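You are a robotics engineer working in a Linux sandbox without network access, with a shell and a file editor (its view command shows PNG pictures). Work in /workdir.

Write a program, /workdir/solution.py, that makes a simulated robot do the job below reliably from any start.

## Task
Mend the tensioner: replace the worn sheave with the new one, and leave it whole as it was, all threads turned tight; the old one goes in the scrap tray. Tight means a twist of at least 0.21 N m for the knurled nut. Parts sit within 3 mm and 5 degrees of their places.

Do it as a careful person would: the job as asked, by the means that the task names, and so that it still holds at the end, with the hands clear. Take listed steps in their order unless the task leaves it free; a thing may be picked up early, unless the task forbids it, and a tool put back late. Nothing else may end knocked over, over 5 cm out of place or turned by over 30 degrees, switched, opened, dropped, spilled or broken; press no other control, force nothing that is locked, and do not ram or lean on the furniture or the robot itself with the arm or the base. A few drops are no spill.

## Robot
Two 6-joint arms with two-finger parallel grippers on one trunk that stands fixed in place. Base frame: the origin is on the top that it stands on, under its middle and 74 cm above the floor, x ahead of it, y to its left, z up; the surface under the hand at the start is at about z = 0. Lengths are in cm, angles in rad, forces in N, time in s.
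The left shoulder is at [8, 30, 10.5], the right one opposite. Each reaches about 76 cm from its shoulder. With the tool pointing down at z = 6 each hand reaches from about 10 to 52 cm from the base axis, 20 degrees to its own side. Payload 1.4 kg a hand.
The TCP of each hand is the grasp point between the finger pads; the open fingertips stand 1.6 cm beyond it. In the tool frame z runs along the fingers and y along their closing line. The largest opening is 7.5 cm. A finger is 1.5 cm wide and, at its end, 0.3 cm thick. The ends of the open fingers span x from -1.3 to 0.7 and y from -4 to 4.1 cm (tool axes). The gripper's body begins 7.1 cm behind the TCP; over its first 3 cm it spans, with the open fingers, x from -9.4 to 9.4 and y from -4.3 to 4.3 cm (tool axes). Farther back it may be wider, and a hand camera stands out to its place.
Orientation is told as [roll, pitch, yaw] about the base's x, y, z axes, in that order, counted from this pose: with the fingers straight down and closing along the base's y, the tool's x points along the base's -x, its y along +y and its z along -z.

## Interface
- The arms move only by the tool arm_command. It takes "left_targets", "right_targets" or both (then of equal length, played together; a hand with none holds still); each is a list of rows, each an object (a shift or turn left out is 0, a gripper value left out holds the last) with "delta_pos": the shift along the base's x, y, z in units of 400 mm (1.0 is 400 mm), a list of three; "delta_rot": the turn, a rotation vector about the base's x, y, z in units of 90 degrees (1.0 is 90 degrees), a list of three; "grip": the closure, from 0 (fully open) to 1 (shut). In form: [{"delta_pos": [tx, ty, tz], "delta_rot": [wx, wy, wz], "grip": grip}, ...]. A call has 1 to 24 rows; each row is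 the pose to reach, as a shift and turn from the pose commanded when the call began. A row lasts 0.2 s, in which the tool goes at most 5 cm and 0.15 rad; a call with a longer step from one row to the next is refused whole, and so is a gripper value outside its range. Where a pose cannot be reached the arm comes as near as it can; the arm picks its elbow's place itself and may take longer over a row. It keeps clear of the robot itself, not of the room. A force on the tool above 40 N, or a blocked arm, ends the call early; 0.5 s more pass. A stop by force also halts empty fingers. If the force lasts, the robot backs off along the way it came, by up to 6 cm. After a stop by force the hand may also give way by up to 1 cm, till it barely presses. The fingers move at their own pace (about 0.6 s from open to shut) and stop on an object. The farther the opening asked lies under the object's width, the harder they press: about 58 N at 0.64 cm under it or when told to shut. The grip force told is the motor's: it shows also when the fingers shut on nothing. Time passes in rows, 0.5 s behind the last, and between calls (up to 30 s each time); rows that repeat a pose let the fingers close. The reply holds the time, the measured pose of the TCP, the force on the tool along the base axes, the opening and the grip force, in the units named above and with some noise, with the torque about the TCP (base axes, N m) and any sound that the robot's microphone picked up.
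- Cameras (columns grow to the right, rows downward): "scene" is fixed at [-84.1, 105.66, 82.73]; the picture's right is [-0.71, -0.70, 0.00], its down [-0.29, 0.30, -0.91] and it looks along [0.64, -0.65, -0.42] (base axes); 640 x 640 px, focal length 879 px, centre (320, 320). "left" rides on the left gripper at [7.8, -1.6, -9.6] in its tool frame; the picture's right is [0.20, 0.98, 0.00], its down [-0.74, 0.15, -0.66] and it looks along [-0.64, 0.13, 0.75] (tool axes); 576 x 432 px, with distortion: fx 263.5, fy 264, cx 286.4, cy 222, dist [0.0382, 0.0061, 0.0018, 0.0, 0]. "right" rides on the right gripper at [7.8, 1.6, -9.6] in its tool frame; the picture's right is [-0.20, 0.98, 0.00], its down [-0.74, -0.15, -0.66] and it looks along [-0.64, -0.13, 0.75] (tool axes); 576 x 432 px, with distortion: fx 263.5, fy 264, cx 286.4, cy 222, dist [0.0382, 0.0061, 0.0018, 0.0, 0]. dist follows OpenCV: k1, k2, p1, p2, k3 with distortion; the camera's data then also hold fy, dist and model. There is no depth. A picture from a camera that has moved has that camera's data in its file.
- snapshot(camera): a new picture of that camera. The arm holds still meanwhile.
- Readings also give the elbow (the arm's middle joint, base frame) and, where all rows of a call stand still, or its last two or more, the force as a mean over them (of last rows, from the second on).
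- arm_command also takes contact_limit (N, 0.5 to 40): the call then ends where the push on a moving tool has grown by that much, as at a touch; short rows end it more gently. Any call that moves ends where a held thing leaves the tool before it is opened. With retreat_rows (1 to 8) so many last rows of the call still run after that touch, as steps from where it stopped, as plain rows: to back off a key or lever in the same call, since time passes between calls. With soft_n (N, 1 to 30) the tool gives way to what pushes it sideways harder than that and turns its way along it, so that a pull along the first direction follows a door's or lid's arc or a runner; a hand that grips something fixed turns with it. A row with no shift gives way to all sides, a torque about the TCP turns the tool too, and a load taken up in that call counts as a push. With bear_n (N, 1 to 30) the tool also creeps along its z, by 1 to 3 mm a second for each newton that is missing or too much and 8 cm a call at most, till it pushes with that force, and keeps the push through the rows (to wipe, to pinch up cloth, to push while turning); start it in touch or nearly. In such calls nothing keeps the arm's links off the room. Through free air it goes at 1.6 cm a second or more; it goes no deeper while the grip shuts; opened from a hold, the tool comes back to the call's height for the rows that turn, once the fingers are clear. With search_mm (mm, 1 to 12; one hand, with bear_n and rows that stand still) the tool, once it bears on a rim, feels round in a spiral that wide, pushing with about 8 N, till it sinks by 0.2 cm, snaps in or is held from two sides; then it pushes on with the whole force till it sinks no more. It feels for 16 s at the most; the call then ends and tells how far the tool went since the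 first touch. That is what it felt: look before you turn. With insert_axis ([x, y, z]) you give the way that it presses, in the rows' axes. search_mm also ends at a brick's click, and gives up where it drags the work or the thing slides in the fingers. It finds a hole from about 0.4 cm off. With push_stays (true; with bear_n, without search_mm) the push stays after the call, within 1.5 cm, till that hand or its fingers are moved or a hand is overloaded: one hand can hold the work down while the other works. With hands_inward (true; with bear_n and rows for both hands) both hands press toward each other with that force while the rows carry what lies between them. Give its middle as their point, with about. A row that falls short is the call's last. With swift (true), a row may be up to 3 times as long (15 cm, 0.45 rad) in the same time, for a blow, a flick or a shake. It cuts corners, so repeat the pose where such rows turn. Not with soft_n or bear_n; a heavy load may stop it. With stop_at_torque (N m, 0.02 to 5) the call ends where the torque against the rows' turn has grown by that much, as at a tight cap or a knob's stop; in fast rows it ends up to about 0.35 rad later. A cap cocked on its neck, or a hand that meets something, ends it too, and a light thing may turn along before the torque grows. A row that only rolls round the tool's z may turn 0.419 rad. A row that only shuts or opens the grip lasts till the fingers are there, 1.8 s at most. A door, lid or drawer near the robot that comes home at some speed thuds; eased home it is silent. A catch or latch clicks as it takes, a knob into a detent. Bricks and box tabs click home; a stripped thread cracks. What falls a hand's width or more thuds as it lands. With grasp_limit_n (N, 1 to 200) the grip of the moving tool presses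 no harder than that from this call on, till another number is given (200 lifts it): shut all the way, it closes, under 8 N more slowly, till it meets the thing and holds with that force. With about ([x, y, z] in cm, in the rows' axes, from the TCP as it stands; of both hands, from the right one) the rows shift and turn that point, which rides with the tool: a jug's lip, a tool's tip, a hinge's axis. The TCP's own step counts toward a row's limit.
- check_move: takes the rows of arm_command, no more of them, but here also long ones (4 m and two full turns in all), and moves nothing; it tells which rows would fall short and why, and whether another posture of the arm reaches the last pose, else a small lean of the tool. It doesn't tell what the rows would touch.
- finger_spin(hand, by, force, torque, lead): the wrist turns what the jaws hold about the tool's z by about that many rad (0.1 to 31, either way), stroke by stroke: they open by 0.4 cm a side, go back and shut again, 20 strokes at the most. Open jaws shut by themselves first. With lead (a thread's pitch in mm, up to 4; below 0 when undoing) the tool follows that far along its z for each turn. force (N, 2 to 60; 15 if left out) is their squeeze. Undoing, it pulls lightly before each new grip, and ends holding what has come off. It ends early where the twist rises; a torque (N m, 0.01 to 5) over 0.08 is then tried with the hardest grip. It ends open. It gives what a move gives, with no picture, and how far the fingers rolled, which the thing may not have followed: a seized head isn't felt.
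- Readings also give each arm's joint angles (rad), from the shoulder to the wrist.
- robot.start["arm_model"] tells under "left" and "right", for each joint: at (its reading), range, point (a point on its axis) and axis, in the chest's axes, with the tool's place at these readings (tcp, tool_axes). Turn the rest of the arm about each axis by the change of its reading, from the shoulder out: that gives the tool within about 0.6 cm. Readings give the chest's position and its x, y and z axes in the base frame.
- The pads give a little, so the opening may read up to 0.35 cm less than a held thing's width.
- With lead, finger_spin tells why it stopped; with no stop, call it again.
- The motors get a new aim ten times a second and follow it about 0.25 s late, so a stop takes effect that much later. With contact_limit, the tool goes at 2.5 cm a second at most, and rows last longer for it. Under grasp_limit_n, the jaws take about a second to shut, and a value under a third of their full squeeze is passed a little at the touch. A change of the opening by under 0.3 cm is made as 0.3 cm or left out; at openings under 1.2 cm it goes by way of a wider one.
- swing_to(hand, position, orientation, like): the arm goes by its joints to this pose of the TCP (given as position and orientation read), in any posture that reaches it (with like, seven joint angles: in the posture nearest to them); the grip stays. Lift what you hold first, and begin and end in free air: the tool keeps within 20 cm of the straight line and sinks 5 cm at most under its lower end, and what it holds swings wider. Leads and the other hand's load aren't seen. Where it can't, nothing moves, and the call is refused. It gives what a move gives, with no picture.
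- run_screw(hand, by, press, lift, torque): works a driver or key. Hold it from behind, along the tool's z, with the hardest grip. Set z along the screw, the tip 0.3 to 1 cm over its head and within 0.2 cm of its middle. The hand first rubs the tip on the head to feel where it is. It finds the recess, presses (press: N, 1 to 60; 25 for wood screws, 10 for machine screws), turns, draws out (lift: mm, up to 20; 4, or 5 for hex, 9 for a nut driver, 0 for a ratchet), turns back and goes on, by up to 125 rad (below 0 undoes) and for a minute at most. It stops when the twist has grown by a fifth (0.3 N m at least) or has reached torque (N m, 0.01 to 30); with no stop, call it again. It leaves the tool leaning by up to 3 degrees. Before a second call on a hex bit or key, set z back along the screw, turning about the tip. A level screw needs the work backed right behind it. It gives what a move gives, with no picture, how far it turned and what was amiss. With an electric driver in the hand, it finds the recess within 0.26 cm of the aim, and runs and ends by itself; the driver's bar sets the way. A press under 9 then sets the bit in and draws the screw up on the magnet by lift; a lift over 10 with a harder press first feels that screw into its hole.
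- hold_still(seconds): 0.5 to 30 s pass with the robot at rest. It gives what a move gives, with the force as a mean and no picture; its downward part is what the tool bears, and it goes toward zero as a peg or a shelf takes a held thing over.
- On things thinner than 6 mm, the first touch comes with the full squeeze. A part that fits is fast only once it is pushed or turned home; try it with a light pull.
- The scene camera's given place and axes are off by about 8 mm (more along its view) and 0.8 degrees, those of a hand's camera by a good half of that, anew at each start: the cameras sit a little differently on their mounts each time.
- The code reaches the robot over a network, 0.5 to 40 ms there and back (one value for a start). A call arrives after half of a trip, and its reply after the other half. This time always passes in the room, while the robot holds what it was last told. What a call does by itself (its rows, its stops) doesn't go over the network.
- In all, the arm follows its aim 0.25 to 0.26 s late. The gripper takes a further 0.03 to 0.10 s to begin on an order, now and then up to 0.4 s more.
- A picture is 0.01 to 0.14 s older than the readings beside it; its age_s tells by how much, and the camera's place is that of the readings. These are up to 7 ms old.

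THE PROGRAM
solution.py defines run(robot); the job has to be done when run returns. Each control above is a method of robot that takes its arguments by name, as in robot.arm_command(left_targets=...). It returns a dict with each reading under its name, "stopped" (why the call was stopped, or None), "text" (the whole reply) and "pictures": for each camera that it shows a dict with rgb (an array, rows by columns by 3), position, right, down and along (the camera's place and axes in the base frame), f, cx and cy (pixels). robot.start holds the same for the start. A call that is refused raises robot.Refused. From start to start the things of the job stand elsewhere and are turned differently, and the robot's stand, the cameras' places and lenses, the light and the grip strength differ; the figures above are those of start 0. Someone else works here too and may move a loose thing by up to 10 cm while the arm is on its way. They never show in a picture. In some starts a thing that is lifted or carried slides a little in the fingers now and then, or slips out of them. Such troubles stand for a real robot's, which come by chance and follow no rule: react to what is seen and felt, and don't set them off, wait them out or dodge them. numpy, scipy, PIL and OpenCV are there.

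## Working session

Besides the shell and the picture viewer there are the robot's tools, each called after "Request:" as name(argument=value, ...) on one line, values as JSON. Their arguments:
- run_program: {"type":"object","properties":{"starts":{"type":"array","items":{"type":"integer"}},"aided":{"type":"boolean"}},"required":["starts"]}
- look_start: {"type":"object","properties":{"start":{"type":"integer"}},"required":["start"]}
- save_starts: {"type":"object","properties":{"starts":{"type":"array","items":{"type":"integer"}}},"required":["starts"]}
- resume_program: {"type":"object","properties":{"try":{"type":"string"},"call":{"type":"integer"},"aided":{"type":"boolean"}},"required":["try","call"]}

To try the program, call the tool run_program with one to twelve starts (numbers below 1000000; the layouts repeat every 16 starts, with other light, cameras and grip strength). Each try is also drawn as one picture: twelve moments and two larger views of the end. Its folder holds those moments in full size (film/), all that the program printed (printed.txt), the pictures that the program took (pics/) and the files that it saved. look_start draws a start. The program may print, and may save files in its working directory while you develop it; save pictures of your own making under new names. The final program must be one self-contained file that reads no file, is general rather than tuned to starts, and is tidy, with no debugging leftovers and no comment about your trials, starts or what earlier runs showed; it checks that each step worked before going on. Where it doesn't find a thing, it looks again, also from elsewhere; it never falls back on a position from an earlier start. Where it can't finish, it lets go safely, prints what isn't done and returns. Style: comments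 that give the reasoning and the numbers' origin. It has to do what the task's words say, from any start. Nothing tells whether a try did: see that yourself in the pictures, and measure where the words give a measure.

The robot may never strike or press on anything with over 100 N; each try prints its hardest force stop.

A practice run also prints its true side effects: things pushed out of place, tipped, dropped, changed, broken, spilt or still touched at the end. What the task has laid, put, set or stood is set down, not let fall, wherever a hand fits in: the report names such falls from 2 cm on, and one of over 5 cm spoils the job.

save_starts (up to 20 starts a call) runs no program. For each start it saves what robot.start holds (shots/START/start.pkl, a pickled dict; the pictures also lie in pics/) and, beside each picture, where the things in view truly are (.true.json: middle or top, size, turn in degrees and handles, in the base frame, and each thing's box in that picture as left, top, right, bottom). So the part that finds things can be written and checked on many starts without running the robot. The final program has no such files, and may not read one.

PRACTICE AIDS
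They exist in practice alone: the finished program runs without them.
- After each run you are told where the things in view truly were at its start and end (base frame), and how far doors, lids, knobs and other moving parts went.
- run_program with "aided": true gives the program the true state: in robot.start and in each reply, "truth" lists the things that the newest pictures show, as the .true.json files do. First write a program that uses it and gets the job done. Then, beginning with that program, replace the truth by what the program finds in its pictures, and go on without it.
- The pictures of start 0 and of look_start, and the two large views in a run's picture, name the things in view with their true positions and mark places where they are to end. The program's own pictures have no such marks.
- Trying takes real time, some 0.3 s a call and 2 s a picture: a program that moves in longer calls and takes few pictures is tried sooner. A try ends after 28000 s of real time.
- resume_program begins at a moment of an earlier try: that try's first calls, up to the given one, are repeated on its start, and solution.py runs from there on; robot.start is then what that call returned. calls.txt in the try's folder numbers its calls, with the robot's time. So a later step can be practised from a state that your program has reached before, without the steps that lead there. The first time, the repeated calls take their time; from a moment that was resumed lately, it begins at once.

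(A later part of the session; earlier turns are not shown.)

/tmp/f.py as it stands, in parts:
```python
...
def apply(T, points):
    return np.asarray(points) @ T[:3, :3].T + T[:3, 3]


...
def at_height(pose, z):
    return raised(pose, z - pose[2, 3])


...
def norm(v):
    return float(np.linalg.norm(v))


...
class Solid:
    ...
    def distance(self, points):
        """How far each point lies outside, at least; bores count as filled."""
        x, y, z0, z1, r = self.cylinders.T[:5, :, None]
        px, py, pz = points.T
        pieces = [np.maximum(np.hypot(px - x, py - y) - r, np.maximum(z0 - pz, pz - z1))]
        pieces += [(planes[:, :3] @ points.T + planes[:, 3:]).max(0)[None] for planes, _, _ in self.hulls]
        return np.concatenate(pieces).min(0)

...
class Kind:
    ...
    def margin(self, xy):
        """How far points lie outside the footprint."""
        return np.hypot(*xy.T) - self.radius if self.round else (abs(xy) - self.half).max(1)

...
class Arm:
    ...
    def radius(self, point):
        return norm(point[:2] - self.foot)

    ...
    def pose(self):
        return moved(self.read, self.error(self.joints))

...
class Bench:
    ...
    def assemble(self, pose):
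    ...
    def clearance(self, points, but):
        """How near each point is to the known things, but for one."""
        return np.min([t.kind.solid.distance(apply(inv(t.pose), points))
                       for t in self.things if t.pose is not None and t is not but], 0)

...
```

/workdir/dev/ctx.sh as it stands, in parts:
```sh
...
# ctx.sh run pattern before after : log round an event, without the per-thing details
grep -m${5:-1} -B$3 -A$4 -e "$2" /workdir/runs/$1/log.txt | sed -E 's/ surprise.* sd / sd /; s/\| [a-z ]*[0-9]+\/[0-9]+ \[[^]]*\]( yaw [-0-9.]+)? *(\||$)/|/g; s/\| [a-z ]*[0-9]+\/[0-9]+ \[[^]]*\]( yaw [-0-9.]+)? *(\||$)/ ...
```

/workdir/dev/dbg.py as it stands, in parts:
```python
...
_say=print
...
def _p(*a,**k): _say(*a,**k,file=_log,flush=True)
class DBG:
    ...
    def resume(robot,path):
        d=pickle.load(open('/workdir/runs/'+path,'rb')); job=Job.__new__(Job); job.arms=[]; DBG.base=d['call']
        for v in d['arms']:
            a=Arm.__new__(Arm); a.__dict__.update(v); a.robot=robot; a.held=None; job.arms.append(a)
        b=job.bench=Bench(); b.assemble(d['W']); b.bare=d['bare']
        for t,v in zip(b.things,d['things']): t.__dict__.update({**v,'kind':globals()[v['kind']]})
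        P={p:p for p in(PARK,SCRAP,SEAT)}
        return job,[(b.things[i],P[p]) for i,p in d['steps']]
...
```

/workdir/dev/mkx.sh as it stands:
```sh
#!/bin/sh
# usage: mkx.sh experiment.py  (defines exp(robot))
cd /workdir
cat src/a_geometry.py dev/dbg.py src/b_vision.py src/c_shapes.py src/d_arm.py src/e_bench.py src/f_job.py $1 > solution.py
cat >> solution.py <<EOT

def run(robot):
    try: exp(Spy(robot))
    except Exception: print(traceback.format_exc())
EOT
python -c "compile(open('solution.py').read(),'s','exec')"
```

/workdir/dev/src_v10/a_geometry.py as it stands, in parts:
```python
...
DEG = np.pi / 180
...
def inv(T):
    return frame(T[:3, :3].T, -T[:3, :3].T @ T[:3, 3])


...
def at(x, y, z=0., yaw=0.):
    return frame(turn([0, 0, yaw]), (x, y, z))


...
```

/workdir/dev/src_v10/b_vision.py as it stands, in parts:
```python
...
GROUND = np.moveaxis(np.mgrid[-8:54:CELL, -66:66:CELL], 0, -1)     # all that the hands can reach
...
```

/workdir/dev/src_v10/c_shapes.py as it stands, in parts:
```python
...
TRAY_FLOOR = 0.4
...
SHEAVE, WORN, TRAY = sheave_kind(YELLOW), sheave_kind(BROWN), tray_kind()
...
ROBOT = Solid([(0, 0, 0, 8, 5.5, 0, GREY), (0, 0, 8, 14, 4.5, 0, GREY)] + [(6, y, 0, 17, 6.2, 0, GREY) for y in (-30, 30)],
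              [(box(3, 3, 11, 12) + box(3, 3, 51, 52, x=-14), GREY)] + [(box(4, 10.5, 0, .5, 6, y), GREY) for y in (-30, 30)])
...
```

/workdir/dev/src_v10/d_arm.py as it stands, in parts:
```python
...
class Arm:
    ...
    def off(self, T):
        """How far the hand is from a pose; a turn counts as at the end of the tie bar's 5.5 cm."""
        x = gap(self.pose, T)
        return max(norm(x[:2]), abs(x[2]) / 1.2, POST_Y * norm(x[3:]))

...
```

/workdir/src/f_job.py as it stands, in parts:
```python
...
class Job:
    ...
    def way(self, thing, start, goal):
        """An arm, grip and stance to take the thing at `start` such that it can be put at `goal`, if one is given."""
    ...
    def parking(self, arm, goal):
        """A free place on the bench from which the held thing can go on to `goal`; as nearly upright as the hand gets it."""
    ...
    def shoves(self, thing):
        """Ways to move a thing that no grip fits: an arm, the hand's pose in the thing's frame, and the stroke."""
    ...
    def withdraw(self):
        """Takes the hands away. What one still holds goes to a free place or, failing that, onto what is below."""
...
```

```bash
cd /workdir; for s in 42000 42002 42005 42008; do echo == $s; grep -n "DROP\|!!!\|drag\|RECOV\|truth:.*sheave \[[0-9. -]*,[0-9. -]*, 1.2" runs/058_start$s/log.txt | sed -E 's/truth:.*(sheave \[[^]]*, 1.2\][^;]*).*/truth \1/' | cut -c1-130 | head -24; done
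```

```text
== 42000
5:      truth sheave [23.2, 32.9, 1.2] y83.0 t0
46:       drag [-7.7  -1.22  0.  ] [3.61 0.21 2.83] [ 0.09  0.23 -0.97] 60.96466347276041
52:      truth sheave [29.6, 28.4, 1.2] y80.0 t0
55:!!! setup the new sheave is not where it was
56:DROP pushed new sheave [29.93 28.21] r 24.0
57:       drag [-1.61 -0.8   0.  ] [4.35 0.48 1.96] [ 0.01  0.14 -0.99] 60.61650980606864
83:       drag [-2.56 -1.35  0.  ] [ 0.96 -4.27  1.96] [ 0.12 -0.07 -0.99] -60.604132375618114
104:       drag [-2.12 -1.12  0.  ] [ 0.58 -4.47  1.96] [-0.07  0.12 -0.99] 90.71307861089566
126:       drag [-1.68 -0.89  0.  ] [ 1.08 -4.38  1.96] [ 0.07 -0.12 -0.99] -90.72752912372674
147:DROP pushed scrap tray [ 19.77 -22.71] r 15.6
179:      truth sheave [24.0, 44.2, 1.2] y122.0 t0
181:RECOVERED
220:      truth sheave [9.8, 12.1, 1.2] y67.0 t0
== 42002
5:      truth sheave [9.3, 12.9, 1.2] y-123.0 t0
52:       drag [-0.49  2.45  0.  ] [ 0.5  -3.64  2.79] [ 0.13 -0.04 -0.99] 60.593011530632516
68:      truth sheave [9.2, 13.5, 1.2] y-123.0 t0
170:       drag [-0.35  1.76  0.  ] [ 0.94 -3.56  2.79] [-0.1  -0.09 -0.99] -60.61360779663606
184:      truth sheave [9.1, 13.8, 1.2] y-123.0 t0
279:       drag [-0.28  1.37  0.  ] [ 1.15 -3.64  2.83] [-0.24 -0.05 -0.97] -91.1403419506361
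380:       drag [-0.28  1.37  0.  ] [ 0.41 -3.5   2.83] [ 0.2  -0.13 -0.97] 45.81883728120633
395:      truth sheave [9.1, 14.1, 1.2] y-123.0 t0
495:DROP pushed new sheave [ 9.26 13.74] r 16.6
496:       drag [-4.55  1.17  0.  ] [-0.02 -4.38  1.96] [ 0.1   0.1  -0.99] 60.58274229739168
517:       drag [-2.73  0.61  0.  ] [ 0.51 -4.35  1.96] [ 0.04 -0.13 -0.99] -60.64239621935985
536:       drag [-1.95  0.43  0.  ] [ 0.06 -4.51  1.96] [ 0.03  0.14 -0.99] 90.76629088881917
557:       drag [-3.12  0.7   0.  ] [ 0.56 -4.47  1.96] [-0.03 -0.14 -0.99] -90.72185503797509
577:DROP pushed scrap tray [ 19.31 -32.95] r 13.6
610:      truth sheave [15.6, -3.6, 1.2] y-178.0 t0
612:RECOVERED
626:      truth sheave [18.8, 4.7, 1.2] y-179.0 t0
629:!!! Given up the new sheave is not where it was
== 42005
5:      truth sheave [25.7, 25.6, 1.2] y142.0 t0
44:       drag [-8.67  2.4   0.  ] [ 3.48 -1.19  2.79] [ 0.1   0.1  -0.99] 60.535530408967716
60:      truth sheave [19.4, 27.2, 1.2] y138.0 t0
99:       drag [-4.42  1.27  0.  ] [ 3.55 -0.65  2.83] [ 0.06 -0.23 -0.97] -61.173957094874176
113:      truth sheave [17.0, 27.9, 1.2] y139.0 t0
148:       drag [-2.02  0.59  0.  ] [ 3.35 -1.34  2.83] [ 0.17  0.17 -0.97] 61.37154110449116
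162:      truth sheave [16.6, 28.0, 1.2] y139.0 t0
190:       drag [-1.54  0.45  0.  ] [ 3.51 -0.52  2.84] [ 0.08 -0.33 -0.94] -61.92973167035635
204:      truth sheave [16.5, 28.0, 1.2] y139.0 t0
237:DROP pushed new sheave [16.37 26.98] r 10.8
238:       drag [-5.29 -1.51  0.  ] [0.1  4.38 1.96] [ 0.03  0.14 -0.99] 60.56342276058852
259:       drag [-2.2  -0.67  0.  ] [0.03 4.38 1.96] [ 0.03  0.14 -0.99] 60.654109505901296
279:       drag [-1.91 -0.58  0.  ] [-0.41  4.36  1.96] [ 0.1  -0.1  -0.99] -60.66647101869554
299:       drag [-1.53 -0.47  0.  ] [0.08 4.51 1.96] [-0.04  0.13 -0.99] 90.78006844053992
319:DROP pushed scrap tray [ 19.81 -25.8 ] r 14.4
320:       drag [4. 0. 0.] [ 3.6  -0.19  2.81] [ 0.09  0.1  -0.99] 60.891148067598685
335:      truth sheave [18.2, 27.9, 1.2] y139.0 t0
368:       drag [4. 0. 0.] [-0.41 -0.7   3.97] [ 0.25  0.43 -0.87] 78.58092110646751
428:      truth sheave [20.5, 28.1, 1.2] y139.0 t0
595:      truth sheave [30.1, 25.0, 1.2] y-163.0 t0
597:RECOVERED
637:      truth sheave [16.0, 11.0, 1.2] y141.0 t0
== 42008
5:      truth sheave [13.3, 10.5, 1.2] y-22.0 t0
57:       drag [-1.67  4.71  0.  ] [ 1.44 -3.38  2.79] [-0.09 -0.11 -0.99] -60.52280933355425
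76:      truth sheave [12.3, 13.3, 1.2] y-21.0 t0
161:       drag [-0.7   1.98  0.  ] [ 1.02 -3.53  2.79] [ 0.14 -0.03 -0.99] 60.59396958611464
176:      truth sheave [12.2, 13.7, 1.2] y-21.0 t0
261:       drag [-0.53  1.51  0.  ] [ 1.43 -3.39  2.79] [-0.09 -0.11 -0.99] -60.607246141842325
275:      truth sheave [12.0, 14.1, 1.2] y-21.0 t0
355:       drag [-0.4   1.13  0.  ] [ 1.51 -3.5   2.79] [-0.13 -0.05 -0.99] -90.71036901721288
455:DROP pushed new sheave [11.7  13.98] r 17.0
456:       drag [-4.55  1.81  0.  ] [2.47 3.61 1.96] [ 0.11  0.09 -0.99] 60.56317750227341
477:       drag [-2.06  0.76  0.  ] [2.   3.89 1.96] [ 0.02 -0.14 -0.99] -60.64488083642629
497:       drag [-1.78  0.66  0.  ] [2.38 3.67 1.96] [ 0.11  0.09 -0.99] 60.656733670179534
518:       drag [-1.4   0.53  0.  ] [2.49 3.76 1.96] [ 0.05  0.13 -0.99] 90.76670679885402
541:DROP pushed scrap tray [ 19.78 -35.18] r 14.7
574:      truth sheave [30.4, 10.0, 1.2] y-52.0 t0
576:RECOVERED
616:      truth sheave [30.2, 10.0, 1.2] y-53.0 t0
```

```bash
cd /workdir; cat > dev/res1.py <<'EOF'
def print(*a,**k): _say('!!!',*a,**k,file=_log,flush=True)
def exp(robot):
    job,steps=DBG.resume(robot,'057_start42000/ck_417.pkl')
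    try: job.steps(steps); _say('done')
    except Mishap as m: print('Given up',m); _say('given up',m)
    job.withdraw()
    _p('END real',round(time.time()-DBG.t0),'cpu',round(time.process_time()))
EOF
sh dev/mkx.sh dev/res1.py
```

```text
(no output)
```

Request:
resume_program(try="057_start42000", call=417, aided=true)

```text
start 42000: the program ran to its end; ended at 1408 s after 395 calls; force stops 0; side effects: none; picture: runs/059_start42000/film.png
truly, at the start (base frame, cm): sheave middle [25.5, 10.5, 3.0], turned -90.0 degrees; sheave middle [25.5, -0.5, 3.0], turned -90.0 degrees; sheave middle [25.5, 10.5, 6.3], turned -90.0 degrees; sheave middle [23.2, 32.9, 1.2], turned 83.0 degrees; tie bar middle [25.5, 5.0, 9.0], turned -90.0 degrees; knurled nut middle [25.5, 10.5, 10.2], turned -90.0 degrees; knurled nut middle [25.5, -0.5, 10.2], turned -90.0 degrees; worn sheave middle [25.5, -0.5, 6.3], turned -90.0 degrees; scrap tray middle [21.2, -21.8, 1.6], turned -73.0 degrees; repair clipboard middle [58.0, -43.0, 0.6], turned -99.0 degrees; tensioner leaflet middle [53.3, 1.0, 13.3], turned -78.0 degrees; sheave grease tin middle [63.0, 50.0, 3.8], turned -131.0 degrees
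truly, at the end (base frame, cm): sheave middle [25.5, 10.5, 3.0], turned -90.0 degrees; sheave middle [25.5, -0.5, 3.0], turned -90.0 degrees; sheave middle [25.5, 10.5, 6.3], turned -90.0 degrees; sheave middle [25.5, -0.5, 6.3], turned 23.0 degrees; tie bar middle [25.4, 5.1, 9.0], turned -90.0 degrees; knurled nut middle [25.5, 10.5, 10.2], turned -125.0 degrees; knurled nut middle [25.5, -0.5, 10.2], turned -62.0 degrees; worn sheave middle [21.1, -21.7, 1.6], turned -59.0 degrees; scrap top [21.2, -21.8, 0.4], turned -73.0 degrees; scrap tray middle [21.2, -21.8, 1.6], turned -73.0 degrees; repair clipboard middle [58.0, -43.0, 0.6], turned -99.0 degrees; sheave grease tin middle [63.0, 50.0, 3.8], turned -131.0 degrees
done
```

```bash
cd /workdir; grep -n "STEP\|DROP\|!!!\|drag\|RECOV\|truth:.*sheave \[[0-9. -]*,[0-9. -]*, 1.2" runs/059_start42000/log.txt | sed -E 's/truth:.*(sheave \[[^]]*, 1.2\][^;]*).*/truth \1/' | cut -c1-130 | head -24
```

```text
1:STEP new sheave on the tensioner call 417 real 340 cpu 1
6:      truth sheave [23.2, 32.9, 1.2] y83.0 t0
9:      truth sheave [15.2, 31.9, 1.2] y84.0 t0
12:!!! Trying again: the new sheave is not where it was.
13:       drag [4. 0. 0.] [ 0.51 -3.55  2.81] [ 0.18  0.46 -0.87] 63.08864117439229
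28:      truth sheave [17.5, 32.5, 1.2] y84.0 t0
172:      truth sheave [29.9, 30.1, 1.2] y83.0 t0
216:STEP right upper spacer on the tensioner call 500 real 455 cpu 34
275:STEP tie bar on the tensioner call 548 real 491 cpu 36
324:STEP left nut on the tensioner call 589 real 523 cpu 38
475:STEP right nut on the tensioner call 699 real 646 cpu 43
```

```bash
cd /workdir; cat > dev/mc.py <<'EOF'
exec(open('/workdir/dev/off.py').read())
import time
def truth(s):
    out={}
    for k in range(s,76,16):
        for f in glob.glob(f'/workdir/shots/{k}/pics/*.true.json'):
            for t in json.load(open(f))['things']:
                n=t['name']
                if n=='sheave' and t['centre'][2]<2: n='new'
                out[n]=t
    return out
N=int(sys.argv[2])
for s in range(int(sys.argv[1]),16,2):
    class R: start=pickle.load(open(f'/workdir/shots/{s}/start.pkl','rb'))
    T=truth(s); rng=np.random.default_rng(s)
    job=Job(R); b=job.bench; b.assemble(at(*T['tie bar']['centre'][:2]))
    b.new.pose=at(*T['new']['centre'][:2]); b.tray.pose=at(*T['scrap tray']['centre'][:2],0,T['scrap tray']['yaw']*DEG)
    wy=T['worn sheave']['centre'][1]; stack=min(b.stacks,key=lambda st:abs(st[0].pose[1,3]-wy)); worn=stack[2]; worn.kind=WORN; b.new.seat=worn.seat
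    G=np.c_[GROUND.reshape(-1,2),np.full(b.bare.size,.3)]
    b.bare=((b.clearance(G,None)>.3)&(ROBOT.distance(G)>.3)&(G[:,0]<b.plate.pose[0,3]+14)&(G[:,0]>0)&(abs(G[:,1])<60)).reshape(b.bare.shape)
    above=b.nuts+[b.bar,stack[3]]
    for t in above:
        arm,grip,stance=job.way(t,t.pose,None); t.pose,t.mounted,arm.held=inv(grip),False,t
        spot=job.parking(arm,t.seat); t.pose,arm.held=spot,None
    print('layout',s,'parked',[(t.pose[:2,3].round().tolist()) for t in above],flush=True)
    for t in [b.tray,b.new]+above[::-1]:
        p0=t.pose; n=0; res=[]
        while n<N:
            L,a=rng.uniform(4,10.5),rng.uniform(0,2*np.pi); t.pose=at(L*np.cos(a),L*np.sin(a))@p0
            sk=apply(t.pose,t.kind.solid.skin)
            if b.clearance(sk,t).min()<.3 or ROBOT.distance(sk).min()<-1 or sk[:,0].min()<-8: continue
            if any(o.pose is not None and o is not t and t.kind.margin((inv(t.pose)@o.pose)[None,:2,3])[0]<0 for o in b.things): continue
            n+=1
            if t is b.tray: goal=at_height(t.pose,TRAY_FLOOR); w=job.way(worn,goal,goal)
            else: w=job.way(t,t.pose,None)
            if not w:
                k='s' if next(job.shoves(t),None) else 'X'
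                print(' ',k,s,t.name,p0[:2,3].round(1),'->',t.pose[:2,3].round(1),'rfoot %.1f'%min(a.radius(t.pose[:,3]) for a in job.arms),'mast %.1f'%norm(t.pose[:2,3]),'clear %.1f'%b.clearance(sk,t).min(),flush=True)
        t.pose=p0
        if t is b.tray: worn.pose,worn.mounted=at_height(p0,TRAY_FLOOR),False
        else: t.pose,t.mounted=t.seat,True
print('END')
EOF
nohup python dev/mc.py 0 30 > /tmp/mc0.txt 2>&1 &
nohup python dev/mc.py 1 30 > /tmp/mc1.txt 2>&1 &
sleep 560; cat /tmp/mc0.txt /tmp/mc1.txt
```

```text
layout 0 parked [[14.0, -8.0], [24.0, 22.0], [24.0, 44.0], [26.0, -40.0]]
  s 0 scrap tray [ 21.2 -21.8] -> [ 17.3 -25.6] rfoot 12.1 mast 30.9 clear 7.5
  s 0 scrap tray [ 21.2 -21.8] -> [ 17.2 -24. ] rfoot 12.7 mast 29.5 clear 7.3
  s 0 scrap tray [ 21.2 -21.8] -> [ 18.4 -27. ] rfoot 12.7 mast 32.7 clear 5.8
  s 0 new sheave [23.2 32.9] -> [17.6 31.5] rfoot 11.7 mast 36.1 clear 5.5
  s 0 new sheave [23.2 32.9] -> [15.8 30.3] rfoot 9.8 mast 34.2 clear 5.7
  s 0 new sheave [23.2 32.9] -> [16.7 26.2] rfoot 11.3 mast 31.1 clear 2.6
  s 0 new sheave [23.2 32.9] -> [16.9 28.7] rfoot 11.0 mast 33.3 clear 3.8
  s 0 new sheave [23.2 32.9] -> [16.5 29.3] rfoot 10.5 mast 33.6 clear 4.5
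  X 0 left nut [24. 22.] -> [15.7 25.3] rfoot 10.8 mast 29.8 clear 7.4
  X 0 right nut [14. -8.] -> [ 9.  -1.6] rfoot 28.5 mast 9.1 clear 9.0
  X 0 right nut [14. -8.] -> [ 8.3 -1.8] rfoot 28.3 mast 8.5 clear 9.6
  X 0 right nut [14. -8.] -> [ 6.3 -1.5] rfoot 28.6 mast 6.5 clear 9.0
  X 0 right nut [14. -8.] -> [ 6.5 -2.4] rfoot 27.6 mast 6.9 clear 8.2
layout 2 parked [[30.0, -22.0], [30.0, 12.0], [18.0, -10.0], [18.0, 4.0]]
  s 2 scrap tray [ 22.5 -33.6] -> [ 18.1 -32.2] rfoot 12.3 mast 36.9 clear 4.8
  s 2 new sheave [ 9.3 12.9] -> [ 4.1 19.2] rfoot 11.0 mast 19.6 clear 14.8
  s 2 tie bar [ 18. -10.] -> [ 22.3 -13.4] rfoot 23.3 mast 26.0 clear 0.6
layout 4 parked [[14.0, -12.0], [24.0, 12.0], [24.0, -44.0], [14.0, -4.0]]
  s 4 scrap tray [ 25.1 -28.5] -> [ 18.7 -28.5] rfoot 12.8 mast 34.1 clear 4.3
  s 4 new sheave [ 9.  14.1] -> [14.  23.1] rfoot 10.6 mast 27.0 clear 8.9
  s 4 new sheave [ 9.  14.1] -> [ 2.7 20.7] rfoot 9.9 mast 20.9 clear 12.7
  X 4 right upper spacer [14. -4.] -> [4.9 1.2] rfoot 28.8 mast 5.1 clear 13.3
  s 4 right upper spacer [14. -4.] -> [ 6.1 -6.3] rfoot 23.7 mast 8.8 clear 7.0
  X 4 right upper spacer [14. -4.] -> [ 8.2 -0.8] rfoot 29.3 mast 8.3 clear 9.9
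  s 4 right upper spacer [14. -4.] -> [ 4.3 -6. ] rfoot 24.0 mast 7.4 clear 8.6
  X 4 right upper spacer [14. -4.] -> [ 4.5 -0.2] rfoot 29.8 mast 4.5 clear 12.4
  X 4 right upper spacer [14. -4.] -> [ 3.8 -2.1] rfoot 28.0 mast 4.3 clear 11.5
  s 4 right upper spacer [14. -4.] -> [ 5.5 -6.2] rfoot 23.8 mast 8.3 clear 7.5
  X 4 right upper spacer [14. -4.] -> [ 4.9 -4.1] rfoot 26.0 mast 6.4 clear 9.3
  X 4 right upper spacer [14. -4.] -> [ 7.8 -1.2] rfoot 28.9 mast 7.9 clear 9.7
  s 4 right upper spacer [14. -4.] -> [ 6.8 -4.8] rfoot 25.2 mast 8.3 clear 7.5
  X 4 right upper spacer [14. -4.] -> [ 7.2 -4.1] rfoot 25.9 mast 8.3 clear 7.7
  X 4 right nut [ 14. -12.] -> [ 15.  -22.4] rfoot 11.8 mast 26.9 clear 1.5
layout 6 parked [[18.0, -10.0], [18.0, -2.0], [14.0, -16.0], [34.0, -28.0]]
  s 6 tie bar [ 14. -16.] -> [  7.4 -12.2] rfoot 17.9 mast 14.3 clear 7.3
  s 6 tie bar [ 14. -16.] -> [  5.8 -17.2] rfoot 12.9 mast 18.1 clear 5.6
  X 6 tie bar [ 14. -16.] -> [ 11.3 -24.7] rfoot 7.5 mast 27.2 clear 0.5
  s 6 tie bar [ 14. -16.] -> [  8.3 -15.3] rfoot 14.9 mast 17.4 clear 6.8
  X 6 tie bar [ 14. -16.] -> [  9.9 -20.9] rfoot 9.9 mast 23.1 clear 2.9
  s 6 tie bar [ 14. -16.] -> [  6.  -11.4] rfoot 18.6 mast 12.9 clear 8.2
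  s 6 tie bar [ 14. -16.] -> [  8.5 -15.9] rfoot 14.3 mast 18.1 clear 6.3
  s 6 tie bar [ 14. -16.] -> [  7.3 -18.8] rfoot 11.3 mast 20.1 clear 4.7
  X 6 tie bar [ 14. -16.] -> [ 13.3 -21.8] rfoot 11.0 mast 25.6 clear 2.3
  X 6 tie bar [ 14. -16.] -> [ 10.9 -23.3] rfoot 8.3 mast 25.7 clear 1.4
  s 6 tie bar [ 14. -16.] -> [  4.4 -15.2] rfoot 14.9 mast 15.8 clear 6.8
  X 6 tie bar [ 14. -16.] -> [  8.7 -19.1] rfoot 11.3 mast 21.0 clear 4.1
  s 6 tie bar [ 14. -16.] -> [  5.8 -16.1] rfoot 13.9 mast 17.2 clear 6.2
  X 6 tie bar [ 14. -16.] -> [  5.7 -19.2] rfoot 10.8 mast 20.0 clear 4.6
  X 6 tie bar [ 14. -16.] -> [  9.  -19.8] rfoot 10.6 mast 21.8 clear 3.7
  s 6 tie bar [ 14. -16.] -> [  7.8 -18.4] rfoot 11.7 mast 20.0 clear 4.5
  X 6 tie bar [ 14. -16.] -> [ 10.2 -23.8] rfoot 7.5 mast 25.8 clear 1.5
  s 6 tie bar [ 14. -16.] -> [  6.2 -14.8] rfoot 15.2 mast 16.1 clear 6.7
layout 8 parked [[18.0, -10.0], [18.0, -2.0], [14.0, -16.0], [34.0, -30.0]]
  X 8 tie bar [ 14. -16.] -> [ 11.5 -21.1] rfoot 10.4 mast 24.0 clear 1.6
  X 8 tie bar [ 14. -16.] -> [ 11.3 -20.6] rfoot 10.8 mast 23.5 clear 1.9
  X 8 tie bar [ 14. -16.] -> [  9.8 -19.1] rfoot 11.5 mast 21.5 clear 2.9
  s 8 tie bar [ 14. -16.] -> [  7.6 -13.5] rfoot 16.6 mast 15.5 clear 6.2
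  s 8 tie bar [ 14. -16.] -> [  6.8 -12.4] rfoot 17.6 mast 14.2 clear 6.9
  s 8 tie bar [ 14. -16.] -> [ 13.7 -21.4] rfoot 11.5 mast 25.4 clear 1.1
  s 8 tie bar [ 14. -16.] -> [  8.5 -17.6] rfoot 12.7 mast 19.5 clear 3.8
  s 8 tie bar [ 14. -16.] -> [  8.3 -15.6] rfoot 14.6 mast 17.7 clear 5.1
  X 8 tie bar [ 14. -16.] -> [  6.9 -20. ] rfoot 10.0 mast 21.2 clear 4.1
  s 8 tie bar [ 14. -16.] -> [  5.5 -14. ] rfoot 16.0 mast 15.0 clear 6.7
  s 8 tie bar [ 14. -16.] -> [  9.7 -16.4] rfoot 14.1 mast 19.1 clear 4.3
  s 8 tie bar [ 14. -16.] -> [  7.4 -14.7] rfoot 15.4 mast 16.5 clear 5.4
  X 8 tie bar [ 14. -16.] -> [  9.8 -20.8] rfoot 10.0 mast 23.0 clear 1.9
  s 8 tie bar [ 14. -16.] -> [  7.6 -17.9] rfoot 12.2 mast 19.5 clear 3.9
  X 8 tie bar [ 14. -16.] -> [  7.5 -23.1] rfoot 7.0 mast 24.3 clear 2.4
  s 8 tie bar [ 14. -16.] -> [  6.8 -14.3] rfoot 15.7 mast 15.8 clear 6.1
  X 8 tie bar [ 14. -16.] -> [  8.1 -19.9] rfoot 10.3 mast 21.5 clear 2.9
  s 8 tie bar [ 14. -16.] -> [  4.9 -16.9] rfoot 13.2 mast 17.6 clear 6.7
  X 8 tie bar [ 14. -16.] -> [ 13.4 -21.2] rfoot 11.5 mast 25.0 clear 1.4
  X 8 left nut [18. -2.] -> [ 7.8 -2.3] rfoot 27.7 mast 8.2 clear 9.8
layout 10 parked [[18.0, -10.0], [26.0, 18.0], [18.0, 12.0], [18.0, -2.0]]
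  s 10 tie bar [18. 12.] -> [12.3 20.5] rfoot 11.4 mast 23.9 clear 10.5
  s 10 tie bar [18. 12.] -> [11.9 19.2] rfoot 12.3 mast 22.6 clear 10.7
  s 10 tie bar [18. 12.] -> [11.9 14.5] rfoot 16.6 mast 18.7 clear 9.9
  s 10 tie bar [18. 12.] -> [11.7 14.8] rfoot 16.2 mast 18.9 clear 10.1
  s 10 tie bar [18. 12.] -> [ 8.4 15.6] rfoot 14.6 mast 17.7 clear 13.2
  s 10 tie bar [18. 12.] -> [10.3 12.2] rfoot 18.3 mast 16.0 clear 11.3
  s 10 tie bar [18. 12.] -> [ 8.1 12. ] rfoot 18.1 mast 14.5 clear 13.5
  s 10 tie bar [18. 12.] -> [11.9 17.4] rfoot 13.9 mast 21.0 clear 10.3
layout 12 parked [[18.0, -10.0], [18.0, -2.0], [24.0, -48.0], [18.0, -18.0]]
  X 12 right upper spacer [ 18. -18.] -> [ 13.9 -27.6] rfoot 8.3 mast 31.0 clear 7.0
  s 12 right upper spacer [ 18. -18.] -> [ 21.2 -27.3] rfoot 15.5 mast 34.6 clear 0.4
  X 12 right upper spacer [ 18. -18.] -> [ 14.8 -24.9] rfoot 10.2 mast 29.0 clear 7.3
  X 12 right upper spacer [ 18. -18.] -> [ 14.3 -26. ] rfoot 9.2 mast 29.7 clear 7.3
  X 12 right upper spacer [ 18. -18.] -> [ 16.2 -27.9] rfoot 10.4 mast 32.3 clear 4.8
  X 12 right upper spacer [ 18. -18.] -> [ 14.1 -26.6] rfoot 8.8 mast 30.1 clear 7.2
  X 12 right upper spacer [ 18. -18.] -> [ 15.8 -26.4] rfoot 10.4 mast 30.8 clear 5.8
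  X 12 right upper spacer [ 18. -18.] -> [ 13.3 -22.6] rfoot 10.4 mast 26.2 clear 9.0
  X 12 right upper spacer [ 18. -18.] -> [  9.7 -20.3] rfoot 10.4 mast 22.5 clear 10.5
  X 12 right upper spacer [ 18. -18.] -> [  9.7 -23.5] rfoot 7.5 mast 25.4 clear 12.5
  s 12 tie bar [ 24. -48.] -> [ 18.5 -39.9] rfoot 16.0 mast 44.0 clear 0.5
layout 14 parked [[18.0, 10.0], [30.0, 28.0], [30.0, 40.0], [18.0, 2.0]]
layout 1 parked [[18.0, -10.0], [26.0, 12.0], [18.0, 4.0], [30.0, -40.0]]
  s 1 scrap tray [ 23.9 -25.7] -> [ 18.6 -28.5] rfoot 12.6 mast 34.0 clear 4.6
layout 3 parked [[26.0, -30.0], [14.0, -12.0], [24.0, -44.0], [14.0, -48.0]]
  X 3 right upper spacer [ 14. -48.] -> [ 10.3 -40.6] rfoot 11.4 mast 41.8 clear 4.2
  s 3 right upper spacer [ 14. -48.] -> [  7.7 -42.8] rfoot 12.9 mast 43.5 clear 6.3
  s 3 right upper spacer [ 14. -48.] -> [  6.  -42.3] rfoot 12.3 mast 42.7 clear 7.1
  X 3 left nut [ 14. -12.] -> [ 11.  -21.4] rfoot 9.9 mast 24.1 clear 7.1
layout 5 parked [[18.0, -10.0], [18.0, 10.0], [30.0, 36.0], [18.0, -2.0]]
  s 5 new sheave [25.7 25.6] -> [16.  26.8] rfoot 10.5 mast 31.2 clear 6.4
layout 7 parked [[18.0, 10.0], [30.0, 44.0], [22.0, 46.0], [18.0, 2.0]]
layout 9 parked [[18.0, -10.0], [18.0, 10.0], [28.0, -38.0], [32.0, -18.0]]
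layout 11 parked [[18.0, -10.0], [30.0, 22.0], [18.0, 12.0], [18.0, -2.0]]
  s 11 tie bar [18. 12.] -> [12.1 18. ] rfoot 13.5 mast 21.7 clear 9.4
  s 11 tie bar [18. 12.] -> [ 9.5 11.9] rfoot 18.5 mast 15.2 clear 12.0
  s 11 tie bar [18. 12.] -> [10.3 11.1] rfoot 19.4 mast 15.1 clear 11.3
layout 13 parked [[18.0, 10.0], [30.0, 44.0], [18.0, -4.0], [16.0, 16.0]]
  s 13 new sheave [25.9 34.1] -> [17.8 32.8] rfoot 12.1 mast 37.4 clear 6.9
  s 13 right upper spacer [16. 16.] -> [11.7 19.7] rfoot 11.7 mast 22.9 clear 8.8
  X 13 right upper spacer [16. 16.] -> [11.  24.2] rfoot 7.6 mast 26.6 clear 12.2
  X 13 right upper spacer [16. 16.] -> [ 9.9 19.8] rfoot 10.9 mast 22.1 clear 9.9
layout 15 parked [[18.0, 10.0], [26.0, 30.0], [28.0, 42.0], [18.0, 2.0]]
  X 15 right upper spacer [18.  2.] -> [8.  1.1] rfoot 28.9 mast 8.0 clear 3.1
  X 15 left nut [26. 30.] -> [17.9 30.8] rfoot 11.9 mast 35.6 clear 7.9
  X 15 left nut [26. 30.] -> [16.7 34.4] rfoot 11.6 mast 38.3 clear 11.5
  X 15 left nut [26. 30.] -> [17.6 29.9] rfoot 11.6 mast 34.7 clear 7.0
  s 15 left nut [26. 30.] -> [17.6 27.2] rfoot 12.0 mast 32.4 clear 5.5
END
```

```bash
cd /workdir && ls src dev && wc -l src/* && cat dev/mc.py && grep -n "def parking" -A70 src/e_bench.py src/f_job.py | head -150
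```

```text
dev:
after.sh
anch.py
anch2.py
anch3.py
anch4.py
base.py
bias.py
cal1.pkl
cal1.py
cal2.pkl
cal2.py
cal3.pkl
cal3.py
cal4.py
ctx.sh
dbg.py
dist.py
drops.py
ed.py
ends.py
err1.py
err2.py
ev.sh
ev1.py
ev2.py
ev3.py
ev4.py
exp4.py
exp5.py
explore1.py
explore2.py
explore3.py
final.py
footmap.py
footpush.py
kin.py
last.sh
main.py
mast.py
mastpush.py
mc.py
mk.sh
mkx.sh
mont.py
newmap.py
off.py
paint.py
pairs.py
pinch.py
probe.py
probe_ev.py
r1.py
r2.py
reachmap.py
reachmap2.py
redo.py
res1.py
respot.py
rough.py
solution_v6.py
solution_v8.py
src_old
src_v10
src_v2
src_v3
src_v4
src_v5
src_v6
src_v7
src_v8
src_v9
sum.sh
tightcheck.py
tri.py
vis0.py
zoom.py

src:
0_doc.txt
a_geometry.py
b_vision.py
c_shapes.py
d_arm.py
e_bench.py
f_job.py
   11 src/0_doc.txt
  107 src/a_geometry.py
  349 src/b_vision.py
  126 src/c_shapes.py
  244 src/d_arm.py
  228 src/e_bench.py
  628 src/f_job.py
 1693 total
exec(open('/workdir/dev/off.py').read())
import time
def truth(s):
    out={}
    for k in range(s,76,16):
        for f in glob.glob(f'/workdir/shots/{k}/pics/*.true.json'):
            for t in json.load(open(f))['things']:
                n=t['name']
                if n=='sheave' and t['centre'][2]<2: n='new'
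                out[n]=t
    return out
N=int(sys.argv[2])
for s in range(int(sys.argv[1]),16,2):
    class R: start=pickle.load(open(f'/workdir/shots/{s}/start.pkl','rb'))
    T=truth(s); rng=np.random.default_rng(s)
    job=Job(R); b=job.bench; b.assemble(at(*T['tie bar']['centre'][:2]))
    b.new.pose=at(*T['new']['centre'][:2]); b.tray.pose=at(*T['scrap tray']['centre'][:2],0,T['scrap tray']['yaw']*DEG)
    wy=T['worn sheave']['centre'][1]; stack=min(b.stacks,key=lambda st:abs(st[0].pose[1,3]-wy)); worn=stack[2]; worn.kind=WORN; b.new.seat=worn.seat
    G=np.c_[GROUND.reshape(-1,2),np.full(b.bare.size,.3)]
    b.bare=((b.clearance(G,None)>.3)&(ROBOT.distance(G)>.3)&(G[:,0]<b.plate.pose[0,3]+14)&(G[:,0]>0)&(abs(G[:,1])<60)).reshape(b.bare.shape)
    above=b.nuts+[b.bar,stack[3]]
    for t in above:
        arm,grip,stance=job.way(t,t.pose,None); t.pose,t.mounted,arm.held=inv(grip),False,t
        spot=job.parking(arm,t.seat); t.pose,arm.held=spot,None
    print('layout',s,'parked',[(t.pose[:2,3].round().tolist()) for t in above],flush=True)
    for t in [b.tray,b.new]+above[::-1]:
        p0=t.pose; n=0; res=[]
        while n<N:
            L,a=rng.uniform(4,10.5),rng.uniform(0,2*np.pi); t.pose=at(L*np.cos(a),L*np.sin(a))@p0
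            sk=apply(t.pose,t.kind.solid.skin)
            if b.clearance(sk,t).min()<.3 or ROBOT.distance(sk).min()<-1 or sk[:,0].min()<-8: continue
            if any(o.pose is not None and o is not t and t.kind.margin((inv(t.pose)@o.pose)[None,:2,3])[0]<0 for o in b.things): continue
            n+=1
            if t is b.tray: goal=at_height(t.pose,TRAY_FLOOR); w=job.way(worn,goal,goal)
            else: w=job.way(t,t.pose,None)
            if not w:
                k='s' if next(job.shoves(t),None) else 'X'
                print(' ',k,s,t.name,p0[:2,3].round(1),'->',t.pose[:2,3].round(1),'rfoot %.1f'%min(a.radius(t.pose[:,3]) for a in job.arms),'mast %.1f'%norm(t.pose[:2,3]),'clear %.1f'%b.clearance(sk,t).min(),flush=True)
        t.pose=p0
        if t is b.tray: worn.pose,worn.mounted=at_height(p0,TRAY_FLOOR),False
        else: t.pose,t.mounted=t.seat,True
print('END')
src/f_job.py:207:    def parking(self, arm, goal):
src/f_job.py-208-        """A free place on the bench from which the held thing can go on to `goal`; as nearly upright as the hand gets it."""
src/f_job.py-209-        bench, thing, kind, grip = self.bench, arm.held, arm.held.kind, inv(arm.held.pose)
src/f_job.py-210-        closing, fingers = grip[:3, 1], grip[:3, 2]
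src/f_job.py-211-        lean = np.arctan2(fingers @ np.cross(closing, UP), -fingers[2])
src/f_job.py-212-        attitude = frame(turn(excess(lean) * closing))
src/f_job.py-213-        attitude[2, 3] = -kind.bottom(attitude)
src/f_job.py-214-        room = 8 if abs(excess(lean)) > 5 * DEG else 3.5        # a part that is left to tip over has to be taken leaning again
src/f_job.py-215-        # Near its seat, but such that a push of 10 cm leaves it in reach and clear of the robot and the leaflet.
src/f_job.py-216-        spots = GROUND[::4, ::4][bench.bare[::4, ::4]]
src/f_job.py-217-        radius, mast, seat = (np.linalg.norm(spots - point, axis=1) for point in (arm.foot, 0, thing.seat[:2, 3]))
src/f_job.py-218-        cramped = np.maximum([21 - radius, radius - 36, 21 - mast, spots[:, 0] - thing.seat[0, 3], abs(spots[:, 1]) - 48], 0)
src/f_job.py-219-        for x, y in spots[np.argsort(seat + 5 * cramped.sum(0))]:
src/f_job.py-220-            if bench.clearance(np.array([(x, y, 0.6)]), thing)[0] < kind.half.min() + room:
src/f_job.py-221-                continue
src/f_job.py-222-            for pose in self.stances(arm, thing, grip, at(x, y) @ attitude, any_yaw=True):
src/f_job.py-223-                skin = apply(pose, kind.solid.skin)
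src/f_job.py-224-                if (bench.clearance(skin, thing).min() > room and ROBOT.distance(skin).min() > 1.5
src/f_job.py-225-                        and ROBOT.distance(apply(pose @ grip, hand_skin(0))).min() > 3
src/f_job.py-226-                        and bench.is_bare(kind, upright(pose)) and self.way(thing, at(x, y, 0, yaw_of(pose)), goal)):
src/f_job.py-227-                    return pose
src/f_job.py-228-                if kind.round:
src/f_job.py-229-                    break
src/f_job.py-230-        raise Mishap(f'there is no room for the {thing.name}')
src/f_job.py-231-
src/f_job.py-232-    # -- taking
src/f_job.py-233-    def approach(self, arm, thing, grip, opening):
src/f_job.py-234-        """Brings the hand to 2.2 cm above a pose in the thing's frame."""
src/f_job.py-235-        hand = thing.pose @ grip
src/f_job.py-236-        arm.barred.append(hand)     # if the arm does not get there, the next try goes otherwise
src/f_job.py-237-        self.travel(arm, arm.aloft(hand), opening)
src/f_job.py-238-        if arm.lowest(hand) + 6 < CROSS_Z:
src/f_job.py-239-            arm.go(raised(hand, 6))
src/f_job.py-240-        arm.barred.pop()
src/f_job.py-241-        self.watch(arm, thing)
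src/f_job.py-242-        self.settle(arm, lambda: raised(thing.pose @ grip, 2.2), 0.25, thing)
src/f_job.py-243-
src/f_job.py-244-    def take(self, thing, arm, grip, stance):
src/f_job.py-245-        thing.pose = stance
src/f_job.py-246-        self.approach(arm, thing, grip, thing.kind.opening)
src/f_job.py-247-        self.settle(arm, lambda: thing.pose @ grip, 0.15, thing)
src/f_job.py-248-        if thing.kind is NUT and thing.mounted:
src/f_job.py-249-            self.unscrew(arm, thing, grip)
src/f_job.py-250-        else:
src/f_job.py-251-            self.shut(arm, thing)
src/f_job.py-252-        # The closing fingers have centred and squared the part.
src/f_job.py-253-        pose = inv(arm.pose) @ thing.pose
src/f_job.py-254-        square = inv(grip)
src/f_job.py-255-        square[[0, 2], 3] = pose[[0, 2], 3]
src/f_job.py-256-        thing.pose, thing.mounted, thing.fallen, arm.held = square, False, False, thing
src/f_job.py-257-        self.rise(arm, 0.6)
src/f_job.py-258-        self.watch(arm)
src/f_job.py-259-
src/f_job.py-260-    def shut(self, arm, thing):
src/f_job.py-261-        arm.grip(0)
src/f_job.py-262-        if abs(arm.opening - thing.kind.width + 0.1) > 0.45:
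src/f_job.py-263-            arm.grip(thing.kind.opening)
src/f_job.py-264-            raise Mishap(f'the fingers missed the {thing.name}')
src/f_job.py-265-
src/f_job.py-266-    def touches(self, thing):
src/f_job.py-267-        """Where the shut fingertips can move a thing toward the open, the best first: the direction,
src/f_job.py-268-        the point at which they meet its top, and by how much they have to get deeper."""
src/f_job.py-269-        kind, axis = thing.kind, thing.pose[:3, 2] * (1, 1, 0)
src/f_job.py-270-        skin, middle = apply(thing.pose, kind.solid.skin), apply(thing.pose, kind.height / 2 * UP)
src/f_job.py-271-        top = skin[np.linalg.norm(skin - middle, axis=1) < kind.half.min() + 0.8, 2].max()
src/f_job.py-272-        near_top = skin[skin[:, 2] > top - 0.8] - middle
src/f_job.py-273-
src/f_job.py-274-        def crowding(way):
src/f_job.py-275-            points = np.concatenate([skin + s * way + 0.3 * UP for s in (1, 2, 3, 4)])
src/f_job.py-276-            return np.exp(-np.minimum(self.bench.clearance(points, thing), ROBOT.distance(points))).sum()
src/f_job.py-277-
```

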